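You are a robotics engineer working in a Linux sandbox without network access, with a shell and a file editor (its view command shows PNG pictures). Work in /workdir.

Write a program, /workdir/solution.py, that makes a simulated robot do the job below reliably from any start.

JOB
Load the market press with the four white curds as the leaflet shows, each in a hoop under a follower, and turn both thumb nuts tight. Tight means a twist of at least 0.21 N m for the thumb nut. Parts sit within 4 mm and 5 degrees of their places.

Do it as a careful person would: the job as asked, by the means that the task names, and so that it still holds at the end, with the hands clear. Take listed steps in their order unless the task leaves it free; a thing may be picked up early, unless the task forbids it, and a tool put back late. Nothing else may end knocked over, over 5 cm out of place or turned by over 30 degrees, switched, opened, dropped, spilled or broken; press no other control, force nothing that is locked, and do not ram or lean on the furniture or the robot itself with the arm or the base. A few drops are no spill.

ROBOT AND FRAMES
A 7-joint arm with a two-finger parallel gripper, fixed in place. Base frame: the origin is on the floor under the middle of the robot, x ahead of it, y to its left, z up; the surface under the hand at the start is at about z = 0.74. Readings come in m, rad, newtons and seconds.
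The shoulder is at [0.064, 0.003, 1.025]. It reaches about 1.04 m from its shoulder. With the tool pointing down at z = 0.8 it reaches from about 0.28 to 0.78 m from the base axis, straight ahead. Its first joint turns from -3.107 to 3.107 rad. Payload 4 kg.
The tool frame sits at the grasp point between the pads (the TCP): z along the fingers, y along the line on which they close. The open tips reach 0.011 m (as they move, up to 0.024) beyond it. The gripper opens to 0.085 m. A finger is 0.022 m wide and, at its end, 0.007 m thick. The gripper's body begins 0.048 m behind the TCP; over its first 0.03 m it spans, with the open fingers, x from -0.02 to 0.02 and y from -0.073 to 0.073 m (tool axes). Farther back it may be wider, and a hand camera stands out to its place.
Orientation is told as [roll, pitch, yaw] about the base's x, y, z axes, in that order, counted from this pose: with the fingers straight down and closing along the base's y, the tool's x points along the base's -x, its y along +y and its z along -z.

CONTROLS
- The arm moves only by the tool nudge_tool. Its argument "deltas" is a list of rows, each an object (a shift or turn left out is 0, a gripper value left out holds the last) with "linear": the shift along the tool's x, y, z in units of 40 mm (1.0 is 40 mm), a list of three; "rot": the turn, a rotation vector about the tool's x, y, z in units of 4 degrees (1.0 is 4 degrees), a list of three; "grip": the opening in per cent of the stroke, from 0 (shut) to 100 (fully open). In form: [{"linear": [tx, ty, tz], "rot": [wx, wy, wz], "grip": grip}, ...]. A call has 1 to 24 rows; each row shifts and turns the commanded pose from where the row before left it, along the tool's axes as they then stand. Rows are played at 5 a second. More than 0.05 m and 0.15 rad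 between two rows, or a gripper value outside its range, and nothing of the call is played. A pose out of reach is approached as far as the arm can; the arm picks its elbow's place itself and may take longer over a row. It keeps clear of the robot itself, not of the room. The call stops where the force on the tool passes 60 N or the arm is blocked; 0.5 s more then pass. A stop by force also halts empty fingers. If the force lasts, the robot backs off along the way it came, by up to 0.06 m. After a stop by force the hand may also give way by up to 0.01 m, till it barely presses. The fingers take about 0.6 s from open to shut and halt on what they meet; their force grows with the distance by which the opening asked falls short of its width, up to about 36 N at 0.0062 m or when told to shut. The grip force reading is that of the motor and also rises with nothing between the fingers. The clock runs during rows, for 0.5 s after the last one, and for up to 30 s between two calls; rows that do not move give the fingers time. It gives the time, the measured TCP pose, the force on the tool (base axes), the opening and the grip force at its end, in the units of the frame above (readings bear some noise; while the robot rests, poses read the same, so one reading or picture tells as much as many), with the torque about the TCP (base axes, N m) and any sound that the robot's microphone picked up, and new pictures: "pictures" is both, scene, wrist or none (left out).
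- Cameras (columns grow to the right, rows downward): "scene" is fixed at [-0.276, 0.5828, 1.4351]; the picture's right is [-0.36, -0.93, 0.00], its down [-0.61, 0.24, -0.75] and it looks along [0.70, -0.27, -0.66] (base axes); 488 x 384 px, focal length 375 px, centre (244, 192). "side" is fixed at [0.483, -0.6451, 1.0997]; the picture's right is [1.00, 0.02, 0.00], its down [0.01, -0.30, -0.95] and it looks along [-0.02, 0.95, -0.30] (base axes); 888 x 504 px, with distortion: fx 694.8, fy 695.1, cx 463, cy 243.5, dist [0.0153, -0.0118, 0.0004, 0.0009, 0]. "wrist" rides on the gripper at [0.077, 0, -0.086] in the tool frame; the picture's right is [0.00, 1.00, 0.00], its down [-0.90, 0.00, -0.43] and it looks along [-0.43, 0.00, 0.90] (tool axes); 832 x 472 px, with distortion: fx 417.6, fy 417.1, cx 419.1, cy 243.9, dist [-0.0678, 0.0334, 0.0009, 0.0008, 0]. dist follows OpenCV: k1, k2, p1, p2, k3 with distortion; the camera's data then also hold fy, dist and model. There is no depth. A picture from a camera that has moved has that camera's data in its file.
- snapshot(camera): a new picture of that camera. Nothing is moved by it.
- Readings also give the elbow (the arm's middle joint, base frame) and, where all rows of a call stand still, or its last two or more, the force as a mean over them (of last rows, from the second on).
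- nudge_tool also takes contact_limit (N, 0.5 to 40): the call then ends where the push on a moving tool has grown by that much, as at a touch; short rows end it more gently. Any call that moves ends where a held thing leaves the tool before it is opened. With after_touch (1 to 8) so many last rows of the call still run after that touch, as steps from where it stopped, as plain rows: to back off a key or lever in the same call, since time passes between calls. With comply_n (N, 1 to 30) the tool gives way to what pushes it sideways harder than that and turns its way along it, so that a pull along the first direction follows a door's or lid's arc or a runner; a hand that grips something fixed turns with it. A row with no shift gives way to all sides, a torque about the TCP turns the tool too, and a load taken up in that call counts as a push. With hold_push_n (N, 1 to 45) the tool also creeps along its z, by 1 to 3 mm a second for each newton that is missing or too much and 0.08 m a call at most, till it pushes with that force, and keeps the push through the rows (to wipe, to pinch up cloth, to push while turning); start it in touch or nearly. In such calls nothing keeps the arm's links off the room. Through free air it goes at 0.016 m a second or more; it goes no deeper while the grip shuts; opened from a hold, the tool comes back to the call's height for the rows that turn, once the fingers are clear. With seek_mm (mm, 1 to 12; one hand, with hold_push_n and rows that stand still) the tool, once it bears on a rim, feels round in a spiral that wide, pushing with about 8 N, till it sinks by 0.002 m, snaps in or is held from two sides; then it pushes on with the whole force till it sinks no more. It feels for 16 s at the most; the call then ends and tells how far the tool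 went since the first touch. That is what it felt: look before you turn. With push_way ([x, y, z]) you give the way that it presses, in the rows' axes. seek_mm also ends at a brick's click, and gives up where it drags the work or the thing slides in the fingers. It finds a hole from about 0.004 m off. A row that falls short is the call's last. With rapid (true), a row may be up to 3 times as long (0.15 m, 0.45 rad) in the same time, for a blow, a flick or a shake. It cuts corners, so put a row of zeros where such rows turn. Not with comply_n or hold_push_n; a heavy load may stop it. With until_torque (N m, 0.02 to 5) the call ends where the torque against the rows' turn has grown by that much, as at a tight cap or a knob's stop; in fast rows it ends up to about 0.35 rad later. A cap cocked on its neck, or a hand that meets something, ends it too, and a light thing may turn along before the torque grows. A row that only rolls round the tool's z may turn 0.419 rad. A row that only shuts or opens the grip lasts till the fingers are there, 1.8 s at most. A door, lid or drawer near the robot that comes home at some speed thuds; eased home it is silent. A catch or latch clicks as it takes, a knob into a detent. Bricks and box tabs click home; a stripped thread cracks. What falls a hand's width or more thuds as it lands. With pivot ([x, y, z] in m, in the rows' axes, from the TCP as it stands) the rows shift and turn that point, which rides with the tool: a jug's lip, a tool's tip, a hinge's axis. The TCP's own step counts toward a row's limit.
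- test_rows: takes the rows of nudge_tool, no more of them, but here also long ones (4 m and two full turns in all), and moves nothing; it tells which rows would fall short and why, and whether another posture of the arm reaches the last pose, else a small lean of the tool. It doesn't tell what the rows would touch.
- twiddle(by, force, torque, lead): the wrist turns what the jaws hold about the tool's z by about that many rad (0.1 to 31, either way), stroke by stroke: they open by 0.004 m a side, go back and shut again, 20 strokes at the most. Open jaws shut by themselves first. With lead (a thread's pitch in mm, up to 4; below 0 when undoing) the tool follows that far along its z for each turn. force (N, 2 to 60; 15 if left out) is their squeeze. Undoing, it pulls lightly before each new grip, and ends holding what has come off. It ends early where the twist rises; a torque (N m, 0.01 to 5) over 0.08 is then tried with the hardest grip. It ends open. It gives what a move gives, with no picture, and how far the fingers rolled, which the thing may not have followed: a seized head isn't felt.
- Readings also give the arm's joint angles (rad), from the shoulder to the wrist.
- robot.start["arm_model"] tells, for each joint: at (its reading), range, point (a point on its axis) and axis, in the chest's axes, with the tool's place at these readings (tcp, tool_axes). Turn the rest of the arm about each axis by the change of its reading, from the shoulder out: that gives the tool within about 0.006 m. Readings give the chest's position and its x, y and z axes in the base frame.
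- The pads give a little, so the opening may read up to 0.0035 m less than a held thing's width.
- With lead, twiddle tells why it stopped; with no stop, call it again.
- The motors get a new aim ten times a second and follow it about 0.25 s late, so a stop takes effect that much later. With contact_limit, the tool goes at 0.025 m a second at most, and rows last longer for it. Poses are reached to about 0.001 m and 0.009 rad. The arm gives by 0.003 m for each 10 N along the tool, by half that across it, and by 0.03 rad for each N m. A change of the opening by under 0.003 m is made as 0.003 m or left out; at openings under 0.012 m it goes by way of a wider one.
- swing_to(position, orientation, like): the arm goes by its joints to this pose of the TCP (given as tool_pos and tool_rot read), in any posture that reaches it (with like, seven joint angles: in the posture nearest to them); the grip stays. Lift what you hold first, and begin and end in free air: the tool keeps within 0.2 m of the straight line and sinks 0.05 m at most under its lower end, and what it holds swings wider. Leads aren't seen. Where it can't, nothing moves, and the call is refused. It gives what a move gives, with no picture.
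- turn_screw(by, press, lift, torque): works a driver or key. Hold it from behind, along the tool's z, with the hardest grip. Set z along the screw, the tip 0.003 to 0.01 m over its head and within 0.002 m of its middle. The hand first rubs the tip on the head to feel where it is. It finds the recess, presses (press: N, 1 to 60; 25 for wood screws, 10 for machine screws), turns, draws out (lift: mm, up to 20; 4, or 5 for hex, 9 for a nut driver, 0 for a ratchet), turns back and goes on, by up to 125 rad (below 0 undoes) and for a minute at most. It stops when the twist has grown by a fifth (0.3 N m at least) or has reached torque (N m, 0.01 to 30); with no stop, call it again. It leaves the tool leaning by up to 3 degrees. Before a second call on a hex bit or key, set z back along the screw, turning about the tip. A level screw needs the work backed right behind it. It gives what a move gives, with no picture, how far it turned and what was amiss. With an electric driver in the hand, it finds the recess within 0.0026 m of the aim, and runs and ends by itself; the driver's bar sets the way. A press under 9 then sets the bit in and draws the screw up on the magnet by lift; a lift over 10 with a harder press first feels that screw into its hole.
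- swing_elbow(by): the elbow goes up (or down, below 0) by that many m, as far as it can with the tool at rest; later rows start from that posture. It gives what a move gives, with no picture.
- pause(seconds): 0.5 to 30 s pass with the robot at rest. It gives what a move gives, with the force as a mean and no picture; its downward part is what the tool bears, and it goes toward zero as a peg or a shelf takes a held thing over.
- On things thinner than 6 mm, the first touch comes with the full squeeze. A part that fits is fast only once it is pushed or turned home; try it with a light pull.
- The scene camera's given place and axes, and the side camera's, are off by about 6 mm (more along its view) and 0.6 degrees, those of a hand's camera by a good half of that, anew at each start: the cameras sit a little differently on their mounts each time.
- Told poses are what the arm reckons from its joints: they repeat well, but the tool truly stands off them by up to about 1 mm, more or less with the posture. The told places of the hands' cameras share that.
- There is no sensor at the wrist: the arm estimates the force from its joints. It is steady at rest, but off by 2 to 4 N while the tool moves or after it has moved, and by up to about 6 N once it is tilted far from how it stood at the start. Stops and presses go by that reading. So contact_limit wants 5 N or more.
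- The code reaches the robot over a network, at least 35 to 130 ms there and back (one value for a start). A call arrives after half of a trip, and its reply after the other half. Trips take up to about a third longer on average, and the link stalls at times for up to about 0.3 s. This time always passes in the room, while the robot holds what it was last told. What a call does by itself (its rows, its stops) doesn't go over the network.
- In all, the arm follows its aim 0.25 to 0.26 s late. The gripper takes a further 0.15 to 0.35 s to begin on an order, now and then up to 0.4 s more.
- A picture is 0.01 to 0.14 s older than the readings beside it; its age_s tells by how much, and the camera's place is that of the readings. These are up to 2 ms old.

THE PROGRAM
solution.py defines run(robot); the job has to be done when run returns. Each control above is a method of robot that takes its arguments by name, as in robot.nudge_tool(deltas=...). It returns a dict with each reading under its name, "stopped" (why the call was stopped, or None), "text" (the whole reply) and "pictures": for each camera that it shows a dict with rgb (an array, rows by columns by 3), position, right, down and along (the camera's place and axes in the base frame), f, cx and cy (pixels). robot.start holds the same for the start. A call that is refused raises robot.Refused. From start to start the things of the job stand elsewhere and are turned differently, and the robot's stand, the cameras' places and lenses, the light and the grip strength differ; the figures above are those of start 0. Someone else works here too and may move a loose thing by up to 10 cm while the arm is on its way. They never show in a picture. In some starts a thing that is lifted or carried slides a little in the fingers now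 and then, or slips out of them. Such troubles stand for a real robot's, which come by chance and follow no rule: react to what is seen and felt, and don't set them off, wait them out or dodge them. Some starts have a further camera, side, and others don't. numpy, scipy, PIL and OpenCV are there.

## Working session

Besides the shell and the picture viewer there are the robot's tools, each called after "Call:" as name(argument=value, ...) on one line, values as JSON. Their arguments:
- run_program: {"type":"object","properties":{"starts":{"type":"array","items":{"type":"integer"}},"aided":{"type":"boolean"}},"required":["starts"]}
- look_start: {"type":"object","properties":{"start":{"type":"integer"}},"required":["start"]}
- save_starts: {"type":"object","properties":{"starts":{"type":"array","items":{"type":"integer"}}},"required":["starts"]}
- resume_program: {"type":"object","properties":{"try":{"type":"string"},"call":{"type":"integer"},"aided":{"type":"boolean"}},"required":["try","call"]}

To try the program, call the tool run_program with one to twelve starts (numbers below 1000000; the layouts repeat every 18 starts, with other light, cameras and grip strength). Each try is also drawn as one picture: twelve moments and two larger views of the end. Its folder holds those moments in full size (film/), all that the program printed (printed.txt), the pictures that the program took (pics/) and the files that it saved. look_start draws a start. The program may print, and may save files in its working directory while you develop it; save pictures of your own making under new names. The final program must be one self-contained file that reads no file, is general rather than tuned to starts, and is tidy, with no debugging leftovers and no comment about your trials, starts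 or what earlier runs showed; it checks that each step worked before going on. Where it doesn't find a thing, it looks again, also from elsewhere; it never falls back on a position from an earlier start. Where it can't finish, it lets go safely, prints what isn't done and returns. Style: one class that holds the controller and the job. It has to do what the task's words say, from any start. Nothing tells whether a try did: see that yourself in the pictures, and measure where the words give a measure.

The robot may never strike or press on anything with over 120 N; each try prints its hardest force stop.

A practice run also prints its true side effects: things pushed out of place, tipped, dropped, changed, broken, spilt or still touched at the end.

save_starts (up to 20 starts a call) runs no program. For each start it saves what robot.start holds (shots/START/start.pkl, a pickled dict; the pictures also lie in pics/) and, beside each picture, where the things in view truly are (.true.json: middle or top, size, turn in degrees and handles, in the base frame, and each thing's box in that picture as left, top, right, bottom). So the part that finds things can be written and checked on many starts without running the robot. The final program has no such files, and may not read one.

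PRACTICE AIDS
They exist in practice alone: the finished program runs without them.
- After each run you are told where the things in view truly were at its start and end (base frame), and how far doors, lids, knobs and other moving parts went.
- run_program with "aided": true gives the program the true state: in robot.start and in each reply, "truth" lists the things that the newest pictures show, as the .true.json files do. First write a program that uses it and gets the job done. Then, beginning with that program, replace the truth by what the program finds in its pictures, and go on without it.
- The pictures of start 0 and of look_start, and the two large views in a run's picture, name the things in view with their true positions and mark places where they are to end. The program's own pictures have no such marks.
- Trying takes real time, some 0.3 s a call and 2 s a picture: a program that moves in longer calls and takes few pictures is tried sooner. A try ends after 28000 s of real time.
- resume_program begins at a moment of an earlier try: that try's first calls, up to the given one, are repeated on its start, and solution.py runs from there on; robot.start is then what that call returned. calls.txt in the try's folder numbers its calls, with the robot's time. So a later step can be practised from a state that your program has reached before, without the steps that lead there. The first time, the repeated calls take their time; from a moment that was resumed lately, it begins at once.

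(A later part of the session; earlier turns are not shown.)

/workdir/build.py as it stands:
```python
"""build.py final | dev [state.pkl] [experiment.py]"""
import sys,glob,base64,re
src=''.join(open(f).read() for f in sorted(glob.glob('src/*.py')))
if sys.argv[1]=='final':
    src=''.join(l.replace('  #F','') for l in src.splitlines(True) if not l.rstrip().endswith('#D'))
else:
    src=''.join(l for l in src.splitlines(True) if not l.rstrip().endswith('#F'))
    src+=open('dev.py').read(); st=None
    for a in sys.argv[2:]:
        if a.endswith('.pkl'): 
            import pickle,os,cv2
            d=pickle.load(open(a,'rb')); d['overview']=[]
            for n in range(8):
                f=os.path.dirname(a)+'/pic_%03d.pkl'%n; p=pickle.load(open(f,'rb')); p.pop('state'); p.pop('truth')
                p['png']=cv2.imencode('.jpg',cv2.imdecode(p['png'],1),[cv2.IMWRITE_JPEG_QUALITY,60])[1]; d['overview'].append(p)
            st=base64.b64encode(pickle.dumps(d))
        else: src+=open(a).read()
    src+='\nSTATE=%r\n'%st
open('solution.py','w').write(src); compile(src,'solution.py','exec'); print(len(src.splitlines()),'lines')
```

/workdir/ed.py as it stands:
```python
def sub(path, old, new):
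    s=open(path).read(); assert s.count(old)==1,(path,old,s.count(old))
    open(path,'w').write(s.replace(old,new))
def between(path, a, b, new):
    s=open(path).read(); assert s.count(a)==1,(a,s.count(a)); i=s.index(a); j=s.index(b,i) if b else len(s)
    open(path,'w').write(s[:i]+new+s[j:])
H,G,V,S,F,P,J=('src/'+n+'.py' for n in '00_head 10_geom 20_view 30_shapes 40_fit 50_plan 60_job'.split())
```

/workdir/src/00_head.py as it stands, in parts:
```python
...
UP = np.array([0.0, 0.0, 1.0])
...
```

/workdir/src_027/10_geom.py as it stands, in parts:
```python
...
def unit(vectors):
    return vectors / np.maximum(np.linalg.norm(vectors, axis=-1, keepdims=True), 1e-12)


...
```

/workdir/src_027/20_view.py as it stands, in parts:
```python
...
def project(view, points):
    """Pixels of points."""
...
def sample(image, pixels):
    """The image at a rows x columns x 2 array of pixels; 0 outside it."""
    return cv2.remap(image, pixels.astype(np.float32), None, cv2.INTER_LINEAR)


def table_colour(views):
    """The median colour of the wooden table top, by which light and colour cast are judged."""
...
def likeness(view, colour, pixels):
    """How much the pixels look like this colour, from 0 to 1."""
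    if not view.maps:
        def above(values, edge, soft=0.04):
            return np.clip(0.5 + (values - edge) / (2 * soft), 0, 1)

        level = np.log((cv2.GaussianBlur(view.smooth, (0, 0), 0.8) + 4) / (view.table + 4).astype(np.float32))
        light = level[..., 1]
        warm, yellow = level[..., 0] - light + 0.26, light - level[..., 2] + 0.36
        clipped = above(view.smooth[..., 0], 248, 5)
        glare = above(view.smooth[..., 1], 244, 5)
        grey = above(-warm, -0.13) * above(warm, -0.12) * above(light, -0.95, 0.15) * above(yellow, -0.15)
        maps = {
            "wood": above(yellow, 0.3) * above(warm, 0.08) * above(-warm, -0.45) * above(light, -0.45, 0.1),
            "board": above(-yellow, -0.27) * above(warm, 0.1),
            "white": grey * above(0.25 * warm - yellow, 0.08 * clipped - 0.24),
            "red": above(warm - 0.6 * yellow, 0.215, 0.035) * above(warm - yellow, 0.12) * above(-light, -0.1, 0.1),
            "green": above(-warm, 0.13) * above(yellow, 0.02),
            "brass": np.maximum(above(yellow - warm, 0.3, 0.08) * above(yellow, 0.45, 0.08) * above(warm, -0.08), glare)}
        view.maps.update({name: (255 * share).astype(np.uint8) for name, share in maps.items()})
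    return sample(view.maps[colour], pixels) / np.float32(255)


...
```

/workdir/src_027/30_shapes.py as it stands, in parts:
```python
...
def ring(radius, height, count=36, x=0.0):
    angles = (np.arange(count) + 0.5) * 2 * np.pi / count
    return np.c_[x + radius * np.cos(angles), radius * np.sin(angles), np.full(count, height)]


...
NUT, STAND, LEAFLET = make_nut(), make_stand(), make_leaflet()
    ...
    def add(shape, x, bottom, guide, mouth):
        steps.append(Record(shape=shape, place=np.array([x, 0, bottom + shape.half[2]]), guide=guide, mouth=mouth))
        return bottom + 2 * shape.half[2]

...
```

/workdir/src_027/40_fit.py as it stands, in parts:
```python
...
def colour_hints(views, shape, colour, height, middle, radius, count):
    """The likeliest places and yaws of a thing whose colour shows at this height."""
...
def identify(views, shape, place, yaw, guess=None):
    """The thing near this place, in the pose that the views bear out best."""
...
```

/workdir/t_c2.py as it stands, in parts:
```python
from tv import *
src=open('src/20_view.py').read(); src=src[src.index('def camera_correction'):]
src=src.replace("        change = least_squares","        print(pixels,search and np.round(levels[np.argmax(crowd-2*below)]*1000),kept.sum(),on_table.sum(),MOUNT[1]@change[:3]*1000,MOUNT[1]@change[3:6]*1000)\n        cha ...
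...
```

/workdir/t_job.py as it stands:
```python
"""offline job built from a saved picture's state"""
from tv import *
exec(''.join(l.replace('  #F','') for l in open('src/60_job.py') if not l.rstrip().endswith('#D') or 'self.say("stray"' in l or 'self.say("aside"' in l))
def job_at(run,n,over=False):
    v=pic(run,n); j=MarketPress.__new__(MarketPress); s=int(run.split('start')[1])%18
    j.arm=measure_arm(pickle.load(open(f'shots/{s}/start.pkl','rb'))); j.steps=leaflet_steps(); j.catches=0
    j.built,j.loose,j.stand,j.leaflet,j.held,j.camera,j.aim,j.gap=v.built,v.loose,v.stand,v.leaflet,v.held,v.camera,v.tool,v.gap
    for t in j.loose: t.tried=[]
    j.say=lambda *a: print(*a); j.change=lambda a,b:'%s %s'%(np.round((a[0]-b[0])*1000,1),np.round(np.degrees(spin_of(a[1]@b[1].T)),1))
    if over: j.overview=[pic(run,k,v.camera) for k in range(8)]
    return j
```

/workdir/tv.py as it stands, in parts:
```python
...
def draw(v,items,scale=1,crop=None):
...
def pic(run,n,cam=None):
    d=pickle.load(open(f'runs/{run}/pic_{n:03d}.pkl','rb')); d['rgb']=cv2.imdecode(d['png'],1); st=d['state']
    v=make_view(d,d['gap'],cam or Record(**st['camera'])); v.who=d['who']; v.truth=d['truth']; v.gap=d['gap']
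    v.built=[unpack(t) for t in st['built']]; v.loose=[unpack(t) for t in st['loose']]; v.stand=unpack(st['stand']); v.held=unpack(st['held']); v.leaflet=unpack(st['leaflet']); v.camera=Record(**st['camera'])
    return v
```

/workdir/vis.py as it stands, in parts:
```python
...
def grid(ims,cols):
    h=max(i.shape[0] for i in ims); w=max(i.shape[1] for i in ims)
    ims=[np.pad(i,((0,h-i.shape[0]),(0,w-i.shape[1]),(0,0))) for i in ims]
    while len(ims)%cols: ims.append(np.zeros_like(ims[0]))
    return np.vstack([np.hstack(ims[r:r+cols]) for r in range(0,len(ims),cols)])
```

```bash
cd /workdir; cat > t_72c.py <<'E'
from t_job import *
run='027_start72'
j=job_at(run,13,over=True)
j.camera.table=table_colour(j.overview[:4]); V=[pic(run,k,j.camera) for k in range(8)]
ims=[]
for p in ((.109,.484,.7655),(.106,.544,.7655)):
    p=np.array(p)
    for k,v in enumerate(V):
        u=project(v,p+ring(0.009,0,8))[None]
        if sample(v.free,u).min()<0.9: continue
        c=np.median(sample(v.smooth,u)[0],axis=0); lv=np.log((c+4)/(v.table+4))
        print(k,c,np.array([lv[0]-lv[1]+0.26,lv[1]-lv[2]+0.36,lv[1]]),likeness(v,'brass',u).mean(),unit(v.pose[0]-p)[2]**8)
        ims.append(draw(v,[(NUT,(p-0.0055*UP,np.eye(3)))],4,crop=100))
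    t=identify(V,NUT,p,0.0); print(t.pose[0],t.score)
print(colour_hints(V,NUT,'brass',0.763,j.stand.pose[0],0.7,5))
cv2.imwrite('v/a.png',grid(ims,4))
E
python3 t_72c.py
```

```text
0 [238.83 236.98 210.4 ] [0.02 0.23 0.35] 0.0 0.924213769304293
1 [177.69 135.38  49.5 ] [ 0.28  1.07 -0.19] 1.0 0.1673316733884132
6 [138.69 101.81  36.01] [ 0.31  1.08 -0.47] 1.0 0.08143064224285325
[0.11 0.48 0.76] 0.8676412585550104
0 [238.75 237.04 224.22] [0.02 0.16 0.35] 0.0 0.9199128853915614
1 [163.23 122.71  44.65] [ 0.29  1.07 -0.29] 1.0 0.13400393730368468
[0.11 0.54 0.76] 0.8733333333333334
[(array([0.13, 0.83, 0.76]), 0.0)]
```

View /workdir/v/a.png

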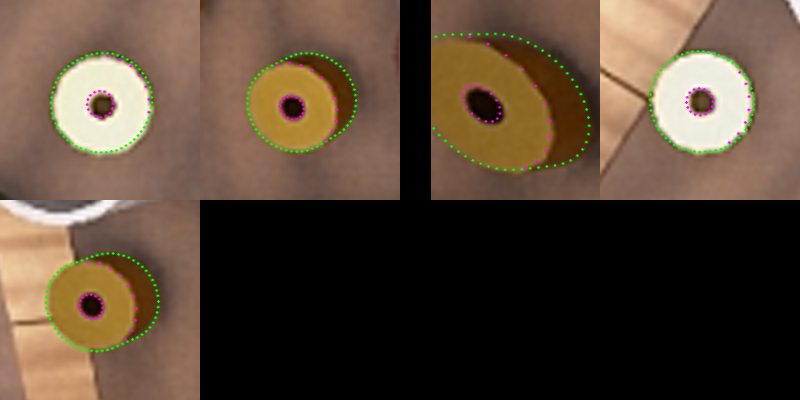

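```bash
cd /workdir; cat > t_ce.py <<'E'
from t_job import *
runs=sorted(r.split('/')[1] for r in glob.glob('runs/02[2367]_start*') if os.path.exists(r+'/pic_013.pkl'))
done=set()
for run in runs:
    s=int(run.split('start')[1])
    if s in done: continue
    done.add(s)
    V=[pic(run,k) for k in range(8)]
    P=np.array([np.percentile(v.smooth.reshape(-1,3),99.97,axis=0) for v in V])
    print(s,P.max(axis=0).round(),P[:4].max(axis=0).round(),P[:,1].round(),V[0].table.round())
E
python3 t_ce.py
```

```text
10 [255. 255. 255.] [255. 255. 255.] [255. 248. 255. 255. 249. 252. 248. 255.] [1. 1. 1.]
11 [249. 237. 237.] [249. 230. 230.] [198. 225. 230. 182. 225. 206. 225. 237.] [1. 1. 1.]
13 [255. 255. 255.] [255. 255. 255.] [255. 255. 255. 254. 255. 248. 255. 255.] [1. 1. 1.]
14 [255. 255. 255.] [255. 255. 255.] [255. 255. 255. 251. 255. 255. 255. 255.] [1. 1. 1.]
15 [254. 255. 255.] [250. 255. 255.] [255. 252. 243. 230. 252. 246. 255. 236.] [1. 1. 1.]
17 [255. 255. 255.] [255. 255. 255.] [253. 251. 255. 255. 244. 255. 252. 255.] [1. 1. 1.]
34 [255. 255. 255.] [255. 255. 255.] [255. 255. 255. 225. 255. 255. 255. 255.] [1. 1. 1.]
39 [255. 255. 255.] [255. 255. 255.] [255. 250. 254. 215. 255. 231. 242. 244.] [1. 1. 1.]
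4 [255. 255. 255.] [238. 252. 255.] [236. 252. 228. 206. 254. 255. 255. 241.] [1. 1. 1.]
9 [255. 254. 255.] [253. 248. 250.] [248. 246. 247. 193. 254. 236. 251. 239.] [1. 1. 1.]
22 [239. 235. 234.] [229. 219. 218.] [208. 219. 194. 202. 199. 234. 221. 235.] [1. 1. 1.]
24 [255. 255. 255.] [255. 255. 255.] [255. 255. 255. 255. 255. 255. 254. 255.] [1. 1. 1.]
28 [255. 255. 255.] [255. 255. 252.] [255. 252. 251. 234. 243. 255. 251. 255.] [1. 1. 1.]
30 [255. 255. 255.] [255. 255. 255.] [255. 255. 255. 232. 255. 255. 255. 255.] [1. 1. 1.]
31 [255. 255. 255.] [255. 255. 255.] [255. 255. 254. 255. 255. 255. 255. 255.] [1. 1. 1.]
33 [255. 255. 255.] [255. 255. 255.] [255. 252. 255. 255. 255. 255. 255. 255.] [1. 1. 1.]
35 [255. 255. 255.] [255. 255. 255.] [254. 255. 248. 255. 244. 244. 255. 244.] [1. 1. 1.]
36 [255. 255. 255.] [255. 255. 255.] [255. 255. 255. 255. 255. 255. 255. 255.] [1. 1. 1.]
37 [255. 255. 255.] [254. 247. 247.] [217. 223. 247. 237. 232. 255. 255. 223.] [1. 1. 1.]
38 [255. 255. 255.] [255. 255. 255.] [240. 255. 252. 232. 255. 255. 254. 255.] [1. 1. 1.]
43 [255. 255. 255.] [255. 255. 255.] [247. 255. 255. 255. 255. 255. 255. 255.] [1. 1. 1.]
52 [255. 255. 255.] [255. 255. 255.] [255. 255. 248. 243. 255. 255. 255. 255.] [1. 1. 1.]
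54 [255. 255. 255.] [255. 255. 255.] [255. 255. 248. 255. 255. 255. 255. 255.] [1. 1. 1.]
56 [255. 255. 255.] [255. 255. 255.] [230. 255. 255. 255. 255. 255. 255. 255.] [1. 1. 1.]
57 [252. 250. 254.] [252. 250. 254.] [246. 250. 238. 197. 246. 233. 235. 238.] [1. 1. 1.]
59 [247. 248. 250.] [239. 237. 229.] [216. 228. 226. 237. 248. 233. 242. 236.] [1. 1. 1.]
62 [255. 255. 255.] [255. 255. 255.] [250. 255. 245. 244. 255. 252. 252. 255.] [1. 1. 1.]
63 [255. 255. 255.] [255. 255. 255.] [253. 255. 255. 248. 255. 255. 255. 252.] [1. 1. 1.]
66 [255. 255. 255.] [255. 255. 255.] [245. 255. 216. 196. 217. 249. 241. 242.] [1. 1. 1.]
68 [248. 241. 238.] [248. 241. 236.] [201. 233. 221. 241. 241. 233. 215. 219.] [1. 1. 1.]
69 [255. 255. 255.] [255. 255. 255.] [246. 255. 255. 249. 255. 255. 255. 255.] [1. 1. 1.]
71 [255. 255. 255.] [255. 255. 255.] [255. 253. 243. 232. 255. 255. 255. 255.] [1. 1. 1.]
72 [255. 255. 255.] [252. 250. 254.] [238. 240. 240. 250. 238. 224. 238. 255.] [1. 1. 1.]
73 [255. 255. 255.] [255. 255. 255.] [255. 255. 255. 247. 250. 255. 255. 255.] [1. 1. 1.]
74 [255. 255. 255.] [255. 255. 255.] [255. 255. 255. 252. 255. 255. 255. 255.] [1. 1. 1.]
75 [255. 255. 255.] [255. 255. 255.] [255. 250. 225. 213. 255. 254. 255. 237.] [1. 1. 1.]
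76 [255. 255. 255.] [253. 253. 250.] [253. 252. 230. 243. 255. 255. 255. 255.] [1. 1. 1.]
77 [255. 255. 255.] [255. 255. 255.] [255. 255. 245. 253. 253. 255. 255. 245.] [1. 1. 1.]
78 [242. 245. 248.] [242. 245. 248.] [224. 223. 245. 238. 226. 227. 232. 237.] [1. 1. 1.]
```

```bash
cd /workdir; cat > t_ce2.py <<'E'
from t_job import *
import tv
runs=sorted(r.split('/')[1] for r in glob.glob('runs/02[2367]_start*') if os.path.exists(r+'/pic_013.pkl'))
src=open('src/20_view.py').read(); done=set(); tot=np.zeros((2,3))
for run in runs:
    s=int(run.split('start')[1])
    if s in done: continue
    done.add(s); out=[]
    j=job_at(run,13,over=True); j.camera.table=table_colour(j.overview[:4])
    for k in (0,1):
        exec(src if k==0 else src.replace("glare = above(view.smooth[..., 1], 244, 5)","glare = above(view.smooth[..., 1], max(np.percentile(view.smooth[::2, ::2, 1], 99.9), 225) - 11, 5)"),tv.__dict__)
        V=[pic(run,n,j.camera) for n in range(8)]
        for m,W in enumerate((V,V[:4])):
            h=tv.colour_hints(W,NUT,'brass',0.763,j.stand.pose[0],0.7,5)
            ok=[i for i,(p,y) in enumerate(h) if tv.identify(W,NUT,p,0.0).score>0.75]
            out.append('%s/%d'%(ok,len(h))); tot[k,m]+=len(ok); tot[k,2]+=len(h)
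    print(s,out)
print(tot)
E
time python3 t_ce2.py
```

```text
10 ['[0, 1]/5', '[0, 1]/5', '[0, 1]/5', '[0, 1]/5']
11 ['[0, 1]/2', '[0, 1]/2', '[0, 1]/2', '[0, 1]/2']
13 ['[0, 1]/5', '[0, 1]/5', '[0, 1]/5', '[0, 1]/5']
14 ['[0, 1]/5', '[0, 1]/5', '[0, 1]/5', '[0, 1]/5']
15 ['[0, 1]/5', '[0, 1]/3', '[0, 1]/5', '[0, 1]/5']
17 ['[0, 1]/5', '[0, 1]/5', '[0, 1]/5', '[0, 1]/5']
34 ['[0, 1]/3', '[0, 1]/4', '[0, 1]/3', '[0, 1]/4']
39 ['[0, 1]/5', '[0, 1]/5', '[0, 1]/5', '[0, 1]/5']
4 ['[0, 1]/5', '[0, 1]/5', '[0, 1]/5', '[0, 1]/5']
9 ['[0, 1]/2', '[0, 1]/2', '[0, 1]/5', '[0, 1]/5']
22 ['[0, 1]/4', '[0, 1]/2', '[0, 1]/4', '[0, 1]/3']
24 ['[0, 1]/5', '[0, 1]/5', '[0, 1]/5', '[0, 1]/5']
28 ['[0, 1]/5', '[0, 1]/5', '[0, 1]/5', '[0, 1]/5']
30 ['[0, 1]/5', '[0, 1]/5', '[0, 1]/5', '[0, 1]/5']
31 ['[0, 1]/5', '[0, 1]/5', '[0, 1]/5', '[0, 1]/5']
33 ['[0, 1]/5', '[0, 1]/5', '[0, 1]/5', '[0, 1]/5']
35 ['[0, 1]/5', '[0, 1]/5', '[0, 1]/5', '[0, 1]/5']
36 ['[0, 1]/5', '[0, 1]/5', '[0, 1]/5', '[0, 1]/5']
37 ['[0, 1]/5', '[0, 1]/2', '[0, 1]/5', '[0, 1]/5']
38 ['[0, 1]/5', '[0, 1]/5', '[0, 1]/5', '[0, 1]/5']
43 ['[0, 1]/5', '[0, 1]/5', '[0, 1]/5', '[0, 1]/5']
52 ['[0, 1]/5', '[1, 2]/5', '[0, 1]/5', '[0, 1]/5']
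54 ['[0, 1]/5', '[0, 1]/5', '[0, 1]/5', '[0, 1]/5']
56 ['[0, 1]/5', '[0, 1]/5', '[0, 1]/5', '[0, 1]/5']
57 ['[0, 1]/2', '[0, 2]/5', '[0, 1]/5', '[0, 1]/5']
59 ['[0, 1]/2', '[0, 1]/2', '[0, 1]/5', '[0, 1]/5']
62 ['[0, 1]/5', '[0, 1]/5', '[0, 1]/5', '[0, 1]/5']
63 ['[0, 1]/5', '[0, 1]/5', '[0, 1]/5', '[0, 1]/5']
66 ['[0, 1]/2', '[0, 1]/3', '[0, 1]/3', '[0, 1]/3']
68 ['[0, 1]/2', '[0, 1]/2', '[0, 1]/4', '[0, 1]/5']
69 ['[0, 1]/5', '[0, 1]/5', '[0, 1]/5', '[0, 1]/5']
71 ['[0, 1]/5', '[0, 1]/5', '[0, 1]/5', '[0, 1]/5']
72 ['[]/1', '[]/0', '[0, 1]/5', '[0, 1]/5']
73 ['[0, 1]/5', '[0, 1]/5', '[0, 1]/5', '[0, 1]/5']
74 ['[0, 1]/5', '[0, 1]/5', '[0, 1]/5', '[0, 1]/5']
75 ['[0, 1]/3', '[0, 1]/4', '[0, 1]/5', '[0, 1]/5']
76 ['[0, 1]/5', '[0, 1]/3', '[0, 1]/5', '[0, 1]/5']
77 ['[0, 1]/4', '[0, 1]/3', '[0, 1]/5', '[0, 1]/5']
78 ['[0, 1]/3', '[0, 1]/2', '[0, 1]/5', '[0, 1]/5']
[[ 76.  76. 324.]
 [ 78.  78. 373.]]
real	8m30.764s
user	8m25.438s
sys	0m9.889s
```

```bash
cd /workdir; python3 - <<'E'
from ed import *
sub(V,"glare = above(view.smooth[..., 1], 244, 5)","glare = above(view.smooth[..., 1], max(np.percentile(view.smooth[::2, ::2, 1], 99.9), 225) - 11, 5)")
E
python3 build.py dev e_28.py && python3 -m py_compile solution.py
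```

```text
1806 lines
```

Call:
run_program(starts=[62,59,78,72,73,74,75,79,82,83,85,88], aided=true)

```text
start 62: the program ran to its end; ended at 1941 s after 1557 calls; force stops 0; side effects: none; picture: runs/028_start62/film.png
truly, at the start (base frame, m): press stand middle [0.454, 0.308, 0.85], turned 43.0 degrees; drain plank middle [0.684, 0.037, 0.76], turned 45.0 degrees; cheese hoop middle [0.266, 0.647, 0.777], turned 27.0 degrees; white curd middle [0.478, 0.006, 0.764], turned 63.0 degrees; wooden follower middle [0.359, 0.509, 0.765], turned 38.0 degrees; cheese hoop middle [0.152, 0.601, 0.777], turned 93.0 degrees; white curd middle [0.588, 0.078, 0.769], turned -45.0 degrees; wooden follower middle [0.32, 0.402, 0.762], turned -149.0 degrees; drain plank middle [0.812, 0.038, 0.76], turned 47.0 degrees; cheese hoop middle [0.292, 0.56, 0.777], turned -49.0 degrees; white curd middle [0.63, 0.204, 0.765], turned 58.0 degrees; wooden follower middle [0.219, 0.381, 0.765], turned -49.0 degrees; cheese hoop middle [0.227, 0.504, 0.777], turned -49.0 degrees; white curd middle [0.704, 0.247, 0.765], turned -105.0 degrees; wooden follower middle [0.15, 0.445, 0.765], turned 42.0 degrees; pressing bar middle [0.107, 0.401, 0.76], turned -49.0 degrees
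truly, at the end (base frame, m): press stand middle [0.455, 0.308, 0.85], turned 43.0 degrees; drain plank middle [0.454, 0.309, 0.759], turned -137.0 degrees; cheese hoop middle [0.487, 0.338, 0.877], turned 21.0 degrees; white curd middle [0.423, 0.28, 0.788], turned 14.0 degrees; wooden follower middle [0.424, 0.281, 0.822], turned -19.0 degrees; cheese hoop middle [0.424, 0.28, 0.79], turned 18.0 degrees; white curd middle [0.425, 0.283, 0.875], turned -12.0 degrees; wooden follower middle [0.487, 0.339, 0.909], turned 164.0 degrees; drain plank middle [0.456, 0.309, 0.846], turned 42.0 degrees; cheese hoop middle [0.485, 0.337, 0.79], turned 55.0 degrees; white curd middle [0.486, 0.337, 0.788], turned 106.0 degrees; wooden follower middle [0.486, 0.337, 0.822], turned -117.0 degrees; cheese hoop middle [0.425, 0.282, 0.877], turned -111.0 degrees; white curd middle [0.486, 0.338, 0.875], turned -104.0 degrees; wooden follower middle [0.426, 0.282, 0.909], turned -5.0 degrees; pressing bar middle [0.456, 0.308, 0.934], turned -137.0 degrees
Trying again: the curd is not where it was.

start 59: the program ran to its end; ended at 1815 s after 1500 calls; force stops 0; side effects: none; picture: runs/028_start59/film.png
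truly, at the start (base frame, m): press stand middle [0.365, 0.404, 0.85], turned -132.0 degrees; drain plank middle [0.621, 0.122, 0.76], turned 49.0 degrees; cheese hoop middle [0.143, 0.712, 0.777], turned 91.0 degrees; white curd middle [0.404, 0.106, 0.766], turned -178.0 degrees; wooden follower middle [0.332, 0.576, 0.765], turned 130.0 degrees; cheese hoop middle [0.048, 0.657, 0.774], turned 179.0 degrees; white curd middle [0.534, 0.131, 0.769], turned -114.0 degrees; wooden follower middle [0.227, 0.509, 0.765], turned -44.0 degrees; drain plank middle [0.705, 0.091, 0.76], turned -128.0 degrees; cheese hoop middle [0.278, 0.659, 0.773], turned 172.0 degrees; white curd middle [0.558, 0.236, 0.769], turned 26.0 degrees; wooden follower middle [0.191, 0.444, 0.765], turned 166.0 degrees; cheese hoop middle [0.164, 0.57, 0.777], turned -44.0 degrees; white curd middle [0.631, 0.292, 0.769], turned 79.0 degrees; wooden follower middle [0.116, 0.492, 0.765], turned -150.0 degrees; pressing bar middle [0.054, 0.457, 0.76], turned -44.0 degrees
truly, at the end (base frame, m): press stand middle [0.365, 0.404, 0.85], turned -132.0 degrees; drain plank middle [0.365, 0.404, 0.847], turned -132.0 degrees; cheese hoop middle [0.392, 0.436, 0.79], turned -51.0 degrees; white curd middle [0.393, 0.436, 0.876], turned -29.0 degrees; wooden follower middle [0.392, 0.436, 0.822], turned 158.0 degrees; cheese hoop middle [0.336, 0.372, 0.878], turned -115.0 degrees; white curd middle [0.337, 0.373, 0.876], turned -76.0 degrees; wooden follower middle [0.337, 0.375, 0.822], turned -106.0 degrees; drain plank middle [0.365, 0.405, 0.759], turned -132.0 degrees; cheese hoop middle [0.392, 0.436, 0.878], turned 176.0 degrees; white curd middle [0.392, 0.436, 0.788], turned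 83.0 degrees; wooden follower middle [0.393, 0.437, 0.91], turned 130.0 degrees; cheese hoop middle [0.337, 0.374, 0.79], turned -119.0 degrees; white curd middle [0.336, 0.374, 0.788], turned 56.0 degrees; wooden follower middle [0.336, 0.372, 0.91], turned -173.0 degrees; pressing bar middle [0.364, 0.404, 0.935], turned -132.0 degrees
Trying again: the follower is not where it was.

start 78: the program ran to its end; ended at 2041 s after 1775 calls; force stops 0; side effects: none; picture: runs/028_start78/film.png
truly, at the start (base frame, m): press stand middle [0.414, 0.394, 0.85], turned -50.0 degrees; drain plank middle [0.648, 0.159, 0.76], turned 41.0 degrees; cheese hoop middle [0.227, 0.758, 0.777], turned -74.0 degrees; white curd middle [0.454, 0.16, 0.769], turned -92.0 degrees; wooden follower middle [0.384, 0.612, 0.765], turned 122.0 degrees; cheese hoop middle [0.147, 0.669, 0.777], turned -44.0 degrees; white curd middle [0.548, 0.184, 0.769], turned 13.0 degrees; wooden follower middle [0.262, 0.524, 0.765], turned 51.0 degrees; drain plank middle [0.705, 0.093, 0.76], turned 41.0 degrees; cheese hoop middle [0.285, 0.647, 0.777], turned -40.0 degrees; white curd middle [0.614, 0.258, 0.769], turned -49.0 degrees; wooden follower middle [0.214, 0.484, 0.765], turned -44.0 degrees; cheese hoop middle [0.211, 0.607, 0.777], turned -44.0 degrees; white curd middle [0.645, 0.357, 0.767], turned -20.0 degrees; wooden follower middle [0.151, 0.546, 0.765], turned -44.0 degrees; pressing bar middle [0.101, 0.494, 0.76], turned -44.0 degrees
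truly, at the end (base frame, m): press stand middle [0.414, 0.395, 0.85], turned -50.0 degrees; drain plank middle [0.414, 0.396, 0.847], turned 130.0 degrees; cheese hoop middle [0.387, 0.429, 0.879], turned -98.0 degrees; white curd middle [0.389, 0.428, 0.788], turned 56.0 degrees; wooden follower middle [0.388, 0.43, 0.822], turned 151.0 degrees; cheese hoop middle [0.388, 0.428, 0.791], turned 164.0 degrees; white curd middle [0.44, 0.365, 0.788], turned -20.0 degrees; wooden follower middle [0.437, 0.366, 0.822], turned -30.0 degrees; drain plank middle [0.413, 0.396, 0.759], turned 130.0 degrees; cheese hoop middle [0.442, 0.364, 0.878], turned -51.0 degrees; white curd middle [0.443, 0.363, 0.875], turned -67.0 degrees; wooden follower middle [0.387, 0.43, 0.91], turned -44.0 degrees; cheese hoop middle [0.439, 0.365, 0.791], turned -35.0 degrees; white curd middle [0.388, 0.428, 0.876], turned -67.0 degrees; wooden follower middle [0.442, 0.365, 0.909], turned -125.0 degrees; pressing bar middle [0.415, 0.395, 0.934], turned -50.0 degrees
Trying again: the thumb nut caught on its way down.

start 72: the program ran to its end; ended at 360 s after 201 calls; force stops 0; side effects: none; picture: runs/028_start72/film.png
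truly, at the start (base frame, m): press stand middle [0.432, 0.246, 0.85], turned 142.0 degrees; drain plank middle [0.684, 0.037, 0.76], turned 45.0 degrees; cheese hoop middle [0.245, 0.637, 0.777], turned -50.0 degrees; white curd middle [0.546, -0.007, 0.769], turned -132.0 degrees; wooden follower middle [0.37, 0.47, 0.765], turned 17.0 degrees; cheese hoop middle [0.169, 0.567, 0.777], turned -47.0 degrees; white curd middle [0.52, 0.055, 0.769], turned 143.0 degrees; wooden follower middle [0.289, 0.439, 0.765], turned -47.0 degrees; drain plank middle [0.745, -0.024, 0.76], turned 45.0 degrees; cheese hoop middle [0.347, 0.583, 0.774], turned 95.0 degrees; white curd middle [0.628, 0.097, 0.769], turned -101.0 degrees; wooden follower middle [0.242, 0.369, 0.765], turned -133.0 degrees; cheese hoop middle [0.214, 0.501, 0.777], turned -121.0 degrees; white curd middle [0.645, 0.217, 0.765], turned -20.0 degrees; wooden follower middle [0.166, 0.444, 0.765], turned -47.0 degrees; pressing bar middle [0.113, 0.395, 0.76], turned -47.0 degrees
truly, at the end (base frame, m): press stand middle [0.432, 0.246, 0.85], turned 142.0 degrees; drain plank middle [0.698, 0.032, 0.76], turned 41.0 degrees; cheese hoop middle [0.245, 0.637, 0.777], turned -50.0 degrees; white curd middle [0.546, -0.007, 0.769], turned -132.0 degrees; wooden follower middle [0.37, 0.47, 0.765], turned 17.0 degrees; cheese hoop middle [0.169, 0.567, 0.777], turned -47.0 degrees; white curd middle [0.52, 0.055, 0.769], turned 143.0 degrees; wooden follower middle [0.289, 0.439, 0.765], turned -47.0 degrees; drain plank middle [0.715, -0.029, 0.76], turned 41.0 degrees; cheese hoop middle [0.347, 0.583, 0.774], turned 95.0 degrees; white curd middle [0.628, 0.097, 0.769], turned -101.0 degrees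; wooden follower middle [0.242, 0.369, 0.765], turned -133.0 degrees; cheese hoop middle [0.214, 0.501, 0.777], turned -121.0 degrees; white curd middle [0.644, 0.217, 0.765], turned -20.0 degrees; wooden follower middle [0.166, 0.444, 0.765], turned -47.0 degrees; pressing bar middle [0.113, 0.395, 0.76], turned -47.0 degrees
Trying again: the hand met something on its way to the plank.
Trying again: the fingers did not shut on the plank.
Trying again: the fingers did not shut on the plank.
Trying again: the fingers did not shut on the plank.
Trying again: the fingers did not shut on the plank.
Trying again: the fingers did not shut on the plank.
Trying again: the hand met something on its way to the plank.
Trying again: the fingers did not shut on the plank.
Trying again: the fingers did not shut on the plank.
RuntimeError: the fingers did not shut on the plank

start 73: the program ran to its end; ended at 1941 s after 1467 calls; force stops 0; side effects: none; picture: runs/028_start73/film.png
truly, at the start (base frame, m): press stand middle [0.43, 0.305, 0.85], turned -130.0 degrees; drain plank middle [0.67, 0.041, 0.76], turned 37.0 degrees; cheese hoop middle [0.22, 0.674, 0.773], turned -82.0 degrees; white curd middle [0.617, -0.082, 0.769], turned 36.0 degrees; wooden follower middle [0.396, 0.539, 0.765], turned 89.0 degrees; cheese hoop middle [0.191, 0.549, 0.777], turned -38.0 degrees; white curd middle [0.58, 0.095, 0.769], turned -53.0 degrees; wooden follower middle [0.329, 0.44, 0.765], turned -38.0 degrees; drain plank middle [0.789, 0.026, 0.76], turned -138.0 degrees; cheese hoop middle [0.335, 0.589, 0.777], turned -132.0 degrees; white curd middle [0.642, 0.142, 0.769], turned -53.0 degrees; wooden follower middle [0.281, 0.356, 0.765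], turned 65.0 degrees; cheese hoop middle [0.088, 0.513, 0.773], turned -144.0 degrees; white curd middle [0.508, 0.073, 0.769], turned 146.0 degrees; wooden follower middle [0.206, 0.427, 0.765], turned -38.0 degrees; pressing bar middle [0.161, 0.371, 0.76], turned -38.0 degrees
truly, at the end (base frame, m): press stand middle [0.43, 0.305, 0.85], turned -130.0 degrees; drain plank middle [0.432, 0.306, 0.759], turned 50.0 degrees; cheese hoop middle [0.404, 0.273, 0.878], turned -11.0 degrees; white curd middle [0.403, 0.273, 0.875], turned 86.0 degrees; wooden follower middle [0.403, 0.273, 0.909], turned 69.0 degrees; cheese hoop middle [0.405, 0.274, 0.79], turned -110.0 degrees; white curd middle [0.461, 0.337, 0.788], turned 28.0 degrees; wooden follower middle [0.46, 0.34, 0.822], turned -90.0 degrees; drain plank middle [0.43, 0.305, 0.847], turned -130.0 degrees; cheese hoop middle [0.46, 0.339, 0.79], turned 48.0 degrees; white curd middle [0.455, 0.337, 0.876], turned -23.0 degrees; wooden follower middle [0.456, 0.337, 0.909], turned -82.0 degrees; cheese hoop middle [0.456, 0.337, 0.878], turned 74.0 degrees; white curd middle [0.405, 0.275, 0.788], turned 146.0 degrees; wooden follower middle [0.404, 0.274, 0.822], turned -98.0 degrees; pressing bar middle [0.428, 0.305, 0.934], turned -130.0 degrees

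start 74: the program ran to its end; ended at 1871 s after 1470 calls; force stops 0; side effects: none; picture: runs/028_start74/film.png
truly, at the start (base frame, m): press stand middle [0.493, -0.011, 0.85], turned -26.0 degrees; drain plank middle [0.443, -0.339, 0.76], turned 1.0 degrees; cheese hoop middle [0.581, 0.386, 0.777], turned 117.0 degrees; white curd middle [0.324, -0.245, 0.769], turned -89.0 degrees; wooden follower middle [0.607, 0.165, 0.762], turned -83.0 degrees; cheese hoop middle [0.488, 0.354, 0.777], turned -96.0 degrees; white curd middle [0.402, -0.243, 0.769], turned -89.0 degrees; wooden follower middle [0.525, 0.167, 0.765], turned -79.0 degrees; drain plank middle [0.446, -0.426, 0.76], turned 1.0 degrees; cheese hoop middle [0.565, 0.258, 0.777], turned -96.0 degrees; white curd middle [0.474, -0.265, 0.769], turned -49.0 degrees; wooden follower middle [0.386, 0.187, 0.765], turned -96.0 degrees; cheese hoop middle [0.48, 0.267, 0.777], turned -96.0 degrees; white curd middle [0.587, -0.22, 0.769], turned -33.0 degrees; wooden follower middle [0.378, 0.262, 0.765], turned 100.0 degrees; pressing bar middle [0.322, 0.282, 0.76], turned -96.0 degrees
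truly, at the end (base frame, m): press stand middle [0.493, -0.011, 0.85], turned -26.0 degrees; drain plank middle [0.493, -0.011, 0.759], turned -27.0 degrees; cheese hoop middle [0.531, -0.029, 0.878], turned 88.0 degrees; white curd middle [0.457, 0.008, 0.875], turned -49.0 degrees; wooden follower middle [0.456, 0.007, 0.909], turned -69.0 degrees; cheese hoop middle [0.455, 0.007, 0.79], turned -111.0 degrees; white curd middle [0.529, -0.029, 0.876], turned -22.0 degrees; wooden follower middle [0.532, -0.031, 0.822], turned -85.0 degrees; drain plank middle [0.494, -0.012, 0.847], turned -25.0 degrees; cheese hoop middle [0.531, -0.03, 0.79], turned -21.0 degrees; white curd middle [0.454, 0.007, 0.788], turned -5.0 degrees; wooden follower middle [0.455, 0.006, 0.822], turned -132.0 degrees; cheese hoop middle [0.456, 0.007, 0.877], turned -107.0 degrees; white curd middle [0.53, -0.03, 0.788], turned 3.0 degrees; wooden follower middle [0.529, -0.029, 0.909], turned 73.0 degrees; pressing bar middle [0.493, -0.013, 0.934], turned 154.0 degrees
Trying again: the curd is not between the fingers.
Trying again: the thumb nut had to be set down for a new hold.
Trying again: the thumb nut had to be set down for a new hold.
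Trying again: the thumb nut had to be set down for a new hold.

start 75: the program ran to its end; ended at 1600 s after 1188 calls; force stops 0; side effects: none; picture: runs/028_start75/film.png
truly, at the start (base frame, m): press stand middle [0.461, -0.074, 0.85], turned -61.0 degrees; drain plank middle [0.544, -0.401, 0.76], turned -176.0 degrees; cheese hoop middle [0.519, 0.349, 0.777], turned -147.0 degrees; white curd middle [0.313, -0.277, 0.769], turned -26.0 degrees; wooden follower middle [0.57, 0.127, 0.762], turned 40.0 degrees; cheese hoop middle [0.434, 0.323, 0.777], turned -90.0 degrees; white curd middle [0.297, -0.401, 0.769], turned 143.0 degrees; wooden follower middle [0.255, 0.376, 0.761], turned -169.0 degrees; drain plank middle [0.426, -0.483, 0.76], turned 5.0 degrees; cheese hoop middle [0.572, 0.242, 0.774], turned 78.0 degrees; white curd middle [0.402, -0.306, 0.769], turned 8.0 degrees; wooden follower middle [0.367, 0.139, 0.765], turned 156.0 degrees; cheese hoop middle [0.434, 0.235, 0.777], turned -90.0 degrees; white curd middle [0.573, -0.304, 0.766], turned -27.0 degrees; wooden follower middle [0.348, 0.235, 0.765], turned -90.0 degrees; pressing bar middle [0.251, 0.174, 0.758], turned 100.0 degrees
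truly, at the end (base frame, m): press stand middle [0.461, -0.074, 0.85], turned -61.0 degrees; drain plank middle [0.461, -0.074, 0.847], turned 119.0 degrees; cheese hoop middle [0.483, -0.111, 0.79], turned -110.0 degrees; white curd middle [0.482, -0.111, 0.876], turned 14.0 degrees; wooden follower middle [0.482, -0.111, 0.91], turned -22.0 degrees; cheese hoop middle [0.442, -0.038, 0.79], turned -140.0 degrees; white curd middle [0.482, -0.111, 0.788], turned -178.0 degrees; wooden follower middle [0.482, -0.111, 0.822], turned 60.0 degrees; drain plank middle [0.462, -0.074, 0.759], turned -60.0 degrees; cheese hoop middle [0.441, -0.038, 0.878], turned 55.0 degrees; white curd middle [0.441, -0.038, 0.788], turned 36.0 degrees; wooden follower middle [0.441, -0.038, 0.91], turned 136.0 degrees; cheese hoop middle [0.482, -0.11, 0.878], turned -150.0 degrees; white curd middle [0.441, -0.038, 0.876], turned -49.0 degrees; wooden follower middle [0.443, -0.038, 0.822], turned -151.0 degrees; pressing bar middle [0.461, -0.074, 0.934], turned -61.0 degrees

start 79: the program ran to its end; ended at 1968 s after 1691 calls; force stops 0; side effects: none; picture: runs/028_start79/film.png
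truly, at the start (base frame, m): press stand middle [0.376, 0.331, 0.85], turned 4.0 degrees; drain plank middle [0.615, 0.129, 0.76], turned 35.0 degrees; cheese hoop middle [0.159, 0.733, 0.777], turned -146.0 degrees; white curd middle [0.463, 0.032, 0.766], turned 84.0 degrees; wooden follower middle [0.349, 0.576, 0.765], turned 103.0 degrees; cheese hoop middle [-0.032, 0.562, 0.772], turned 54.0 degrees; white curd middle [0.476, 0.152, 0.769], turned -159.0 degrees; wooden follower middle [0.258, 0.521, 0.765], turned 162.0 degrees; drain plank middle [0.675, 0.047, 0.76], turned 45.0 degrees; cheese hoop middle [0.245, 0.645, 0.777], turned -44.0 degrees; white curd middle [0.572, 0.204, 0.769], turned -45.0 degrees; wooden follower middle [0.189, 0.476, 0.765], turned -21.0 degrees; cheese hoop middle [0.186, 0.583, 0.777], turned -44.0 degrees; white curd middle [0.594, 0.288, 0.769], turned -30.0 degrees; wooden follower middle [0.126, 0.521, 0.765], turned -44.0 degrees; pressing bar middle [0.096, 0.455, 0.76], turned 137.0 degrees
truly, at the end (base frame, m): press stand middle [0.376, 0.331, 0.85], turned 4.0 degrees; drain plank middle [0.377, 0.33, 0.846], turned 5.0 degrees; cheese hoop middle [0.417, 0.333, 0.878], turned 177.0 degrees; white curd middle [0.416, 0.334, 0.875], turned 84.0 degrees; wooden follower middle [0.417, 0.333, 0.822], turned 88.0 degrees; cheese hoop middle [0.335, 0.327, 0.877], turned -65.0 degrees; white curd middle [0.335, 0.328, 0.788], turned -134.0 degrees; wooden follower middle [0.336, 0.327, 0.822], turned 138.0 degrees; drain plank middle [0.376, 0.331, 0.759], turned 5.0 degrees; cheese hoop middle [0.417, 0.334, 0.79], turned 90.0 degrees; white curd middle [0.334, 0.327, 0.875], turned -11.0 degrees; wooden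 follower middle [0.335, 0.326, 0.909], turned -57.0 degrees; cheese hoop middle [0.335, 0.327, 0.79], turned -81.0 degrees; white curd middle [0.417, 0.333, 0.788], turned -13.0 degrees; wooden follower middle [0.417, 0.333, 0.909], turned -89.0 degrees; pressing bar middle [0.377, 0.329, 0.934], turned 4.0 degrees

start 82: the program ran to its end; ended at 2111 s after 1676 calls; force stops 0; side effects: none; picture: runs/028_start82/film.png
truly, at the start (base frame, m): press stand middle [0.44, 0.402, 0.85], turned -139.0 degrees; drain plank middle [0.654, 0.147, 0.76], turned 47.0 degrees; cheese hoop middle [0.21, 0.791, 0.772], turned 9.0 degrees; white curd middle [0.502, 0.09, 0.769], turned 170.0 degrees; wooden follower middle [0.359, 0.586, 0.765], turned -46.0 degrees; cheese hoop middle [0.145, 0.669, 0.777], turned -46.0 degrees; white curd middle [0.557, 0.184, 0.769], turned -43.0 degrees; wooden follower middle [0.267, 0.542, 0.765], turned -46.0 degrees; drain plank middle [0.692, 0.007, 0.759], turned 72.0 degrees; cheese hoop middle [0.298, 0.683, 0.777], turned 163.0 degrees; white curd middle [0.61, 0.241, 0.769], turned -43.0 degrees; wooden follower middle [0.23, 0.462, 0.765], turned -86.0 degrees; cheese hoop middle [0.206, 0.606, 0.777], turned -46.0 degrees; white curd middle [0.639, 0.311, 0.769], turned 88.0 degrees; wooden follower middle [0.144, 0.546, 0.765], turned -46.0 degrees; pressing bar middle [0.108, 0.481, 0.76], turned 137.0 degrees
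truly, at the end (base frame, m): press stand middle [0.441, 0.402, 0.85], turned -139.0 degrees; drain plank middle [0.441, 0.403, 0.759], turned 41.0 degrees; cheese hoop middle [0.47, 0.429, 0.878], turned -19.0 degrees; white curd middle [0.476, 0.43, 0.788], turned -117.0 degrees; wooden follower middle [0.479, 0.431, 0.822], turned -25.0 degrees; cheese hoop middle [0.476, 0.431, 0.792], turned 117.0 degrees; white curd middle [0.41, 0.376, 0.788], turned -62.0 degrees; wooden follower middle [0.407, 0.373, 0.909], turned -65.0 degrees; drain plank middle [0.439, 0.402, 0.847], turned 41.0 degrees; cheese hoop middle [0.408, 0.374, 0.877], turned -12.0 degrees; white curd middle [0.407, 0.374, 0.875], turned -12.0 degrees; wooden follower middle [0.41, 0.374, 0.822], turned -156.0 degrees; cheese hoop middle [0.41, 0.374, 0.79], turned -134.0 degrees; white curd middle [0.469, 0.428, 0.876], turned 101.0 degrees; wooden follower middle [0.47, 0.428, 0.909], turned -86.0 degrees; pressing bar middle [0.441, 0.4, 0.934], turned 41.0 degrees
Trying again: the hand met something on its way to the curd.
Trying again: the thumb nut caught on its way down.

start 83: the program ran to its end; ended at 2436 s after 1932 calls; force stops 0; side effects: none; picture: runs/028_start83/film.png
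truly, at the start (base frame, m): press stand middle [0.439, -0.122, 0.85], turned -29.0 degrees; drain plank middle [0.464, -0.469, 0.76], turned -3.0 degrees; cheese hoop middle [0.547, 0.254, 0.777], turned -91.0 degrees; white curd middle [0.367, -0.349, 0.769], turned -9.0 degrees; wooden follower middle [0.525, 0.057, 0.765], turned -41.0 degrees; cheese hoop middle [0.461, 0.256, 0.777], turned -91.0 degrees; white curd middle [0.431, -0.37, 0.769], turned -93.0 degrees; wooden follower middle [0.438, 0.073, 0.765], turned 110.0 degrees; drain plank middle [0.486, -0.564, 0.76], turned -178.0 degrees; cheese hoop middle [0.545, 0.166, 0.777], turned -91.0 degrees; white curd middle [0.509, -0.375, 0.769], turned -93.0 degrees; wooden follower middle [0.371, 0.082, 0.765], turned -91.0 degrees; cheese hoop middle [0.459, 0.168, 0.777], turned -91.0 degrees; white curd middle [0.591, -0.358, 0.769], turned 142.0 degrees; wooden follower middle [0.373, 0.17, 0.765], turned -91.0 degrees; pressing bar middle [0.301, 0.172, 0.76], turned -91.0 degrees
truly, at the end (base frame, m): press stand middle [0.439, -0.122, 0.85], turned -28.0 degrees; drain plank middle [0.44, -0.122, 0.847], turned 152.0 degrees; cheese hoop middle [0.476, -0.142, 0.79], turned -11.0 degrees; white curd middle [0.403, -0.104, 0.788], turned 51.0 degrees; wooden follower middle [0.402, -0.102, 0.91], turned -77.0 degrees; cheese hoop middle [0.476, -0.143, 0.878], turned -128.0 degrees; white curd middle [0.402, -0.102, 0.876], turned -62.0 degrees; wooden follower middle [0.476, -0.141, 0.91], turned 83.0 degrees; drain plank middle [0.44, -0.123, 0.759], turned 152.0 degrees; cheese hoop middle [0.404, -0.103, 0.79], turned 178.0 degrees; white curd middle [0.476, -0.143, 0.788], turned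 -45.0 degrees; wooden follower middle [0.404, -0.103, 0.822], turned -171.0 degrees; cheese hoop middle [0.402, -0.103, 0.878], turned -101.0 degrees; white curd middle [0.476, -0.142, 0.876], turned 151.0 degrees; wooden follower middle [0.476, -0.143, 0.822], turned -30.0 degrees; pressing bar middle [0.438, -0.121, 0.935], turned 153.0 degrees
Trying again: the curd slipped in the fingers.
Trying again: the curd slipped out of the fingers.
Trying again: the follower slipped in the fingers.
Trying again: the follower slipped out of the fingers.
Trying again: the curd slipped in the fingers.
Trying again: the curd slipped out of the fingers.
Trying again: the curd is not where it was.
Trying again: the curd is not where it was.
Trying again: the bar slipped in the fingers.
Trying again: the bar slipped out of the fingers.
Trying again: the bar slipped in the fingers.
Trying again: the bar slipped out of the fingers.
Trying again: the thumb nut slipped in the fingers.
Trying again: the thumb nut slipped out of the fingers.
Trying again: the thumb nut caught on its way down.
Trying again: the thumb nut caught on its way down.
Trying again: the thumb nut caught on its way down.
Trying again: the thumb nut caught on its way down.

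start 85: the program ran to its end; ended at 1974 s after 1592 calls; force stops 0; side effects: none; picture: runs/028_start85/film.png
truly, at the start (base frame, m): press stand middle [0.439, 0.391, 0.85], turned 158.0 degrees; drain plank middle [0.613, 0.108, 0.76], turned 45.0 degrees; cheese hoop middle [0.149, 0.702, 0.777], turned -44.0 degrees; white curd middle [0.418, 0.134, 0.765], turned -30.0 degrees; wooden follower middle [0.283, 0.599, 0.765], turned -153.0 degrees; cheese hoop middle [0.09, 0.64, 0.777], turned -44.0 degrees; white curd middle [0.528, 0.138, 0.769], turned 86.0 degrees; wooden follower middle [0.226, 0.546, 0.765], turned 45.0 degrees; drain plank middle [0.675, 0.047, 0.76], turned 45.0 degrees; cheese hoop middle [0.213, 0.642, 0.777], turned -44.0 degrees; white curd middle [0.728, 0.228, 0.765], turned -177.0 degrees; wooden follower middle [0.144, 0.459, 0.765], turned 129.0 degrees; cheese hoop middle [0.154, 0.579, 0.777], turned -44.0 degrees; white curd middle [0.648, 0.302, 0.766], turned -169.0 degrees; wooden follower middle [0.094, 0.517, 0.765], turned -44.0 degrees; pressing bar middle [0.044, 0.465, 0.76], turned -44.0 degrees
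truly, at the end (base frame, m): press stand middle [0.439, 0.391, 0.85], turned 158.0 degrees; drain plank middle [0.439, 0.391, 0.847], turned -23.0 degrees; cheese hoop middle [0.401, 0.407, 0.878], turned -17.0 degrees; white curd middle [0.402, 0.406, 0.788], turned 45.0 degrees; wooden follower middle [0.478, 0.375, 0.91], turned 174.0 degrees; cheese hoop middle [0.479, 0.375, 0.79], turned -18.0 degrees; white curd middle [0.477, 0.375, 0.788], turned 84.0 degrees; wooden follower middle [0.4, 0.407, 0.91], turned 12.0 degrees; drain plank middle [0.44, 0.391, 0.759], turned -23.0 degrees; cheese hoop middle [0.479, 0.375, 0.878], turned -127.0 degrees; white curd middle [0.401, 0.407, 0.876], turned -104.0 degrees; wooden follower middle [0.479, 0.374, 0.822], turned 66.0 degrees; cheese hoop middle [0.402, 0.407, 0.79], turned -108.0 degrees; white curd middle [0.477, 0.374, 0.876], turned -160.0 degrees; wooden follower middle [0.401, 0.407, 0.822], turned -116.0 degrees; pressing bar middle [0.439, 0.391, 0.934], turned 158.0 degrees

start 88: the program ran to its end; ended at 2037 s after 1635 calls; force stops 0; side effects: none; picture: runs/028_start88/film.png
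truly, at the start (base frame, m): press stand middle [0.367, -0.066, 0.85], turned 113.0 degrees; drain plank middle [0.392, -0.412, 0.76], turned 175.0 degrees; cheese hoop middle [0.546, 0.382, 0.772], turned 151.0 degrees; white curd middle [0.223, -0.279, 0.763], turned -96.0 degrees; wooden follower middle [0.547, 0.12, 0.765], turned 123.0 degrees; cheese hoop middle [0.424, 0.325, 0.777], turned -87.0 degrees; white curd middle [0.359, -0.271, 0.769], turned 152.0 degrees; wooden follower middle [0.434, 0.147, 0.765], turned -90.0 degrees; drain plank middle [0.41, -0.494, 0.76], turned 0.0 degrees; cheese hoop middle [0.547, 0.243, 0.777], turned -120.0 degrees; white curd middle [0.449, -0.31, 0.769], turned -90.0 degrees; wooden follower middle [0.348, 0.147, 0.765], turned -90.0 degrees; cheese hoop middle [0.434, 0.235, 0.777], turned -90.0 degrees; white curd middle [0.572, -0.282, 0.766], turned 128.0 degrees; wooden follower middle [0.348, 0.235, 0.765], turned -90.0 degrees; pressing bar middle [0.276, 0.235, 0.76], turned -90.0 degrees
truly, at the end (base frame, m): press stand middle [0.365, -0.065, 0.85], turned 113.0 degrees; drain plank middle [0.365, -0.066, 0.759], turned -67.0 degrees; cheese hoop middle [0.352, -0.027, 0.883], turned 60.0 degrees; white curd middle [0.353, -0.025, 0.875], turned 23.0 degrees; wooden follower middle [0.388, -0.103, 0.822], turned 83.0 degrees; cheese hoop middle [0.386, -0.103, 0.792], turned -59.0 degrees; white curd middle [0.385, -0.102, 0.788], turned 168.0 degrees; wooden follower middle [0.353, -0.029, 0.909], turned -114.0 degrees; drain plank middle [0.366, -0.065, 0.847], turned -67.0 degrees; cheese hoop middle [0.349, -0.028, 0.791], turned -157.0 degrees; white curd middle [0.351, -0.029, 0.788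], turned -64.0 degrees; wooden follower middle [0.348, -0.03, 0.822], turned -148.0 degrees; cheese hoop middle [0.382, -0.103, 0.878], turned -178.0 degrees; white curd middle [0.382, -0.101, 0.876], turned -104.0 degrees; wooden follower middle [0.382, -0.102, 0.909], turned -147.0 degrees; pressing bar middle [0.367, -0.067, 0.934], turned 112.0 degrees
Trying again: the curd is not where it was.
Trying again: the thumb nut caught on its way down.
Trying again: the thumb nut caught on its way down.
```

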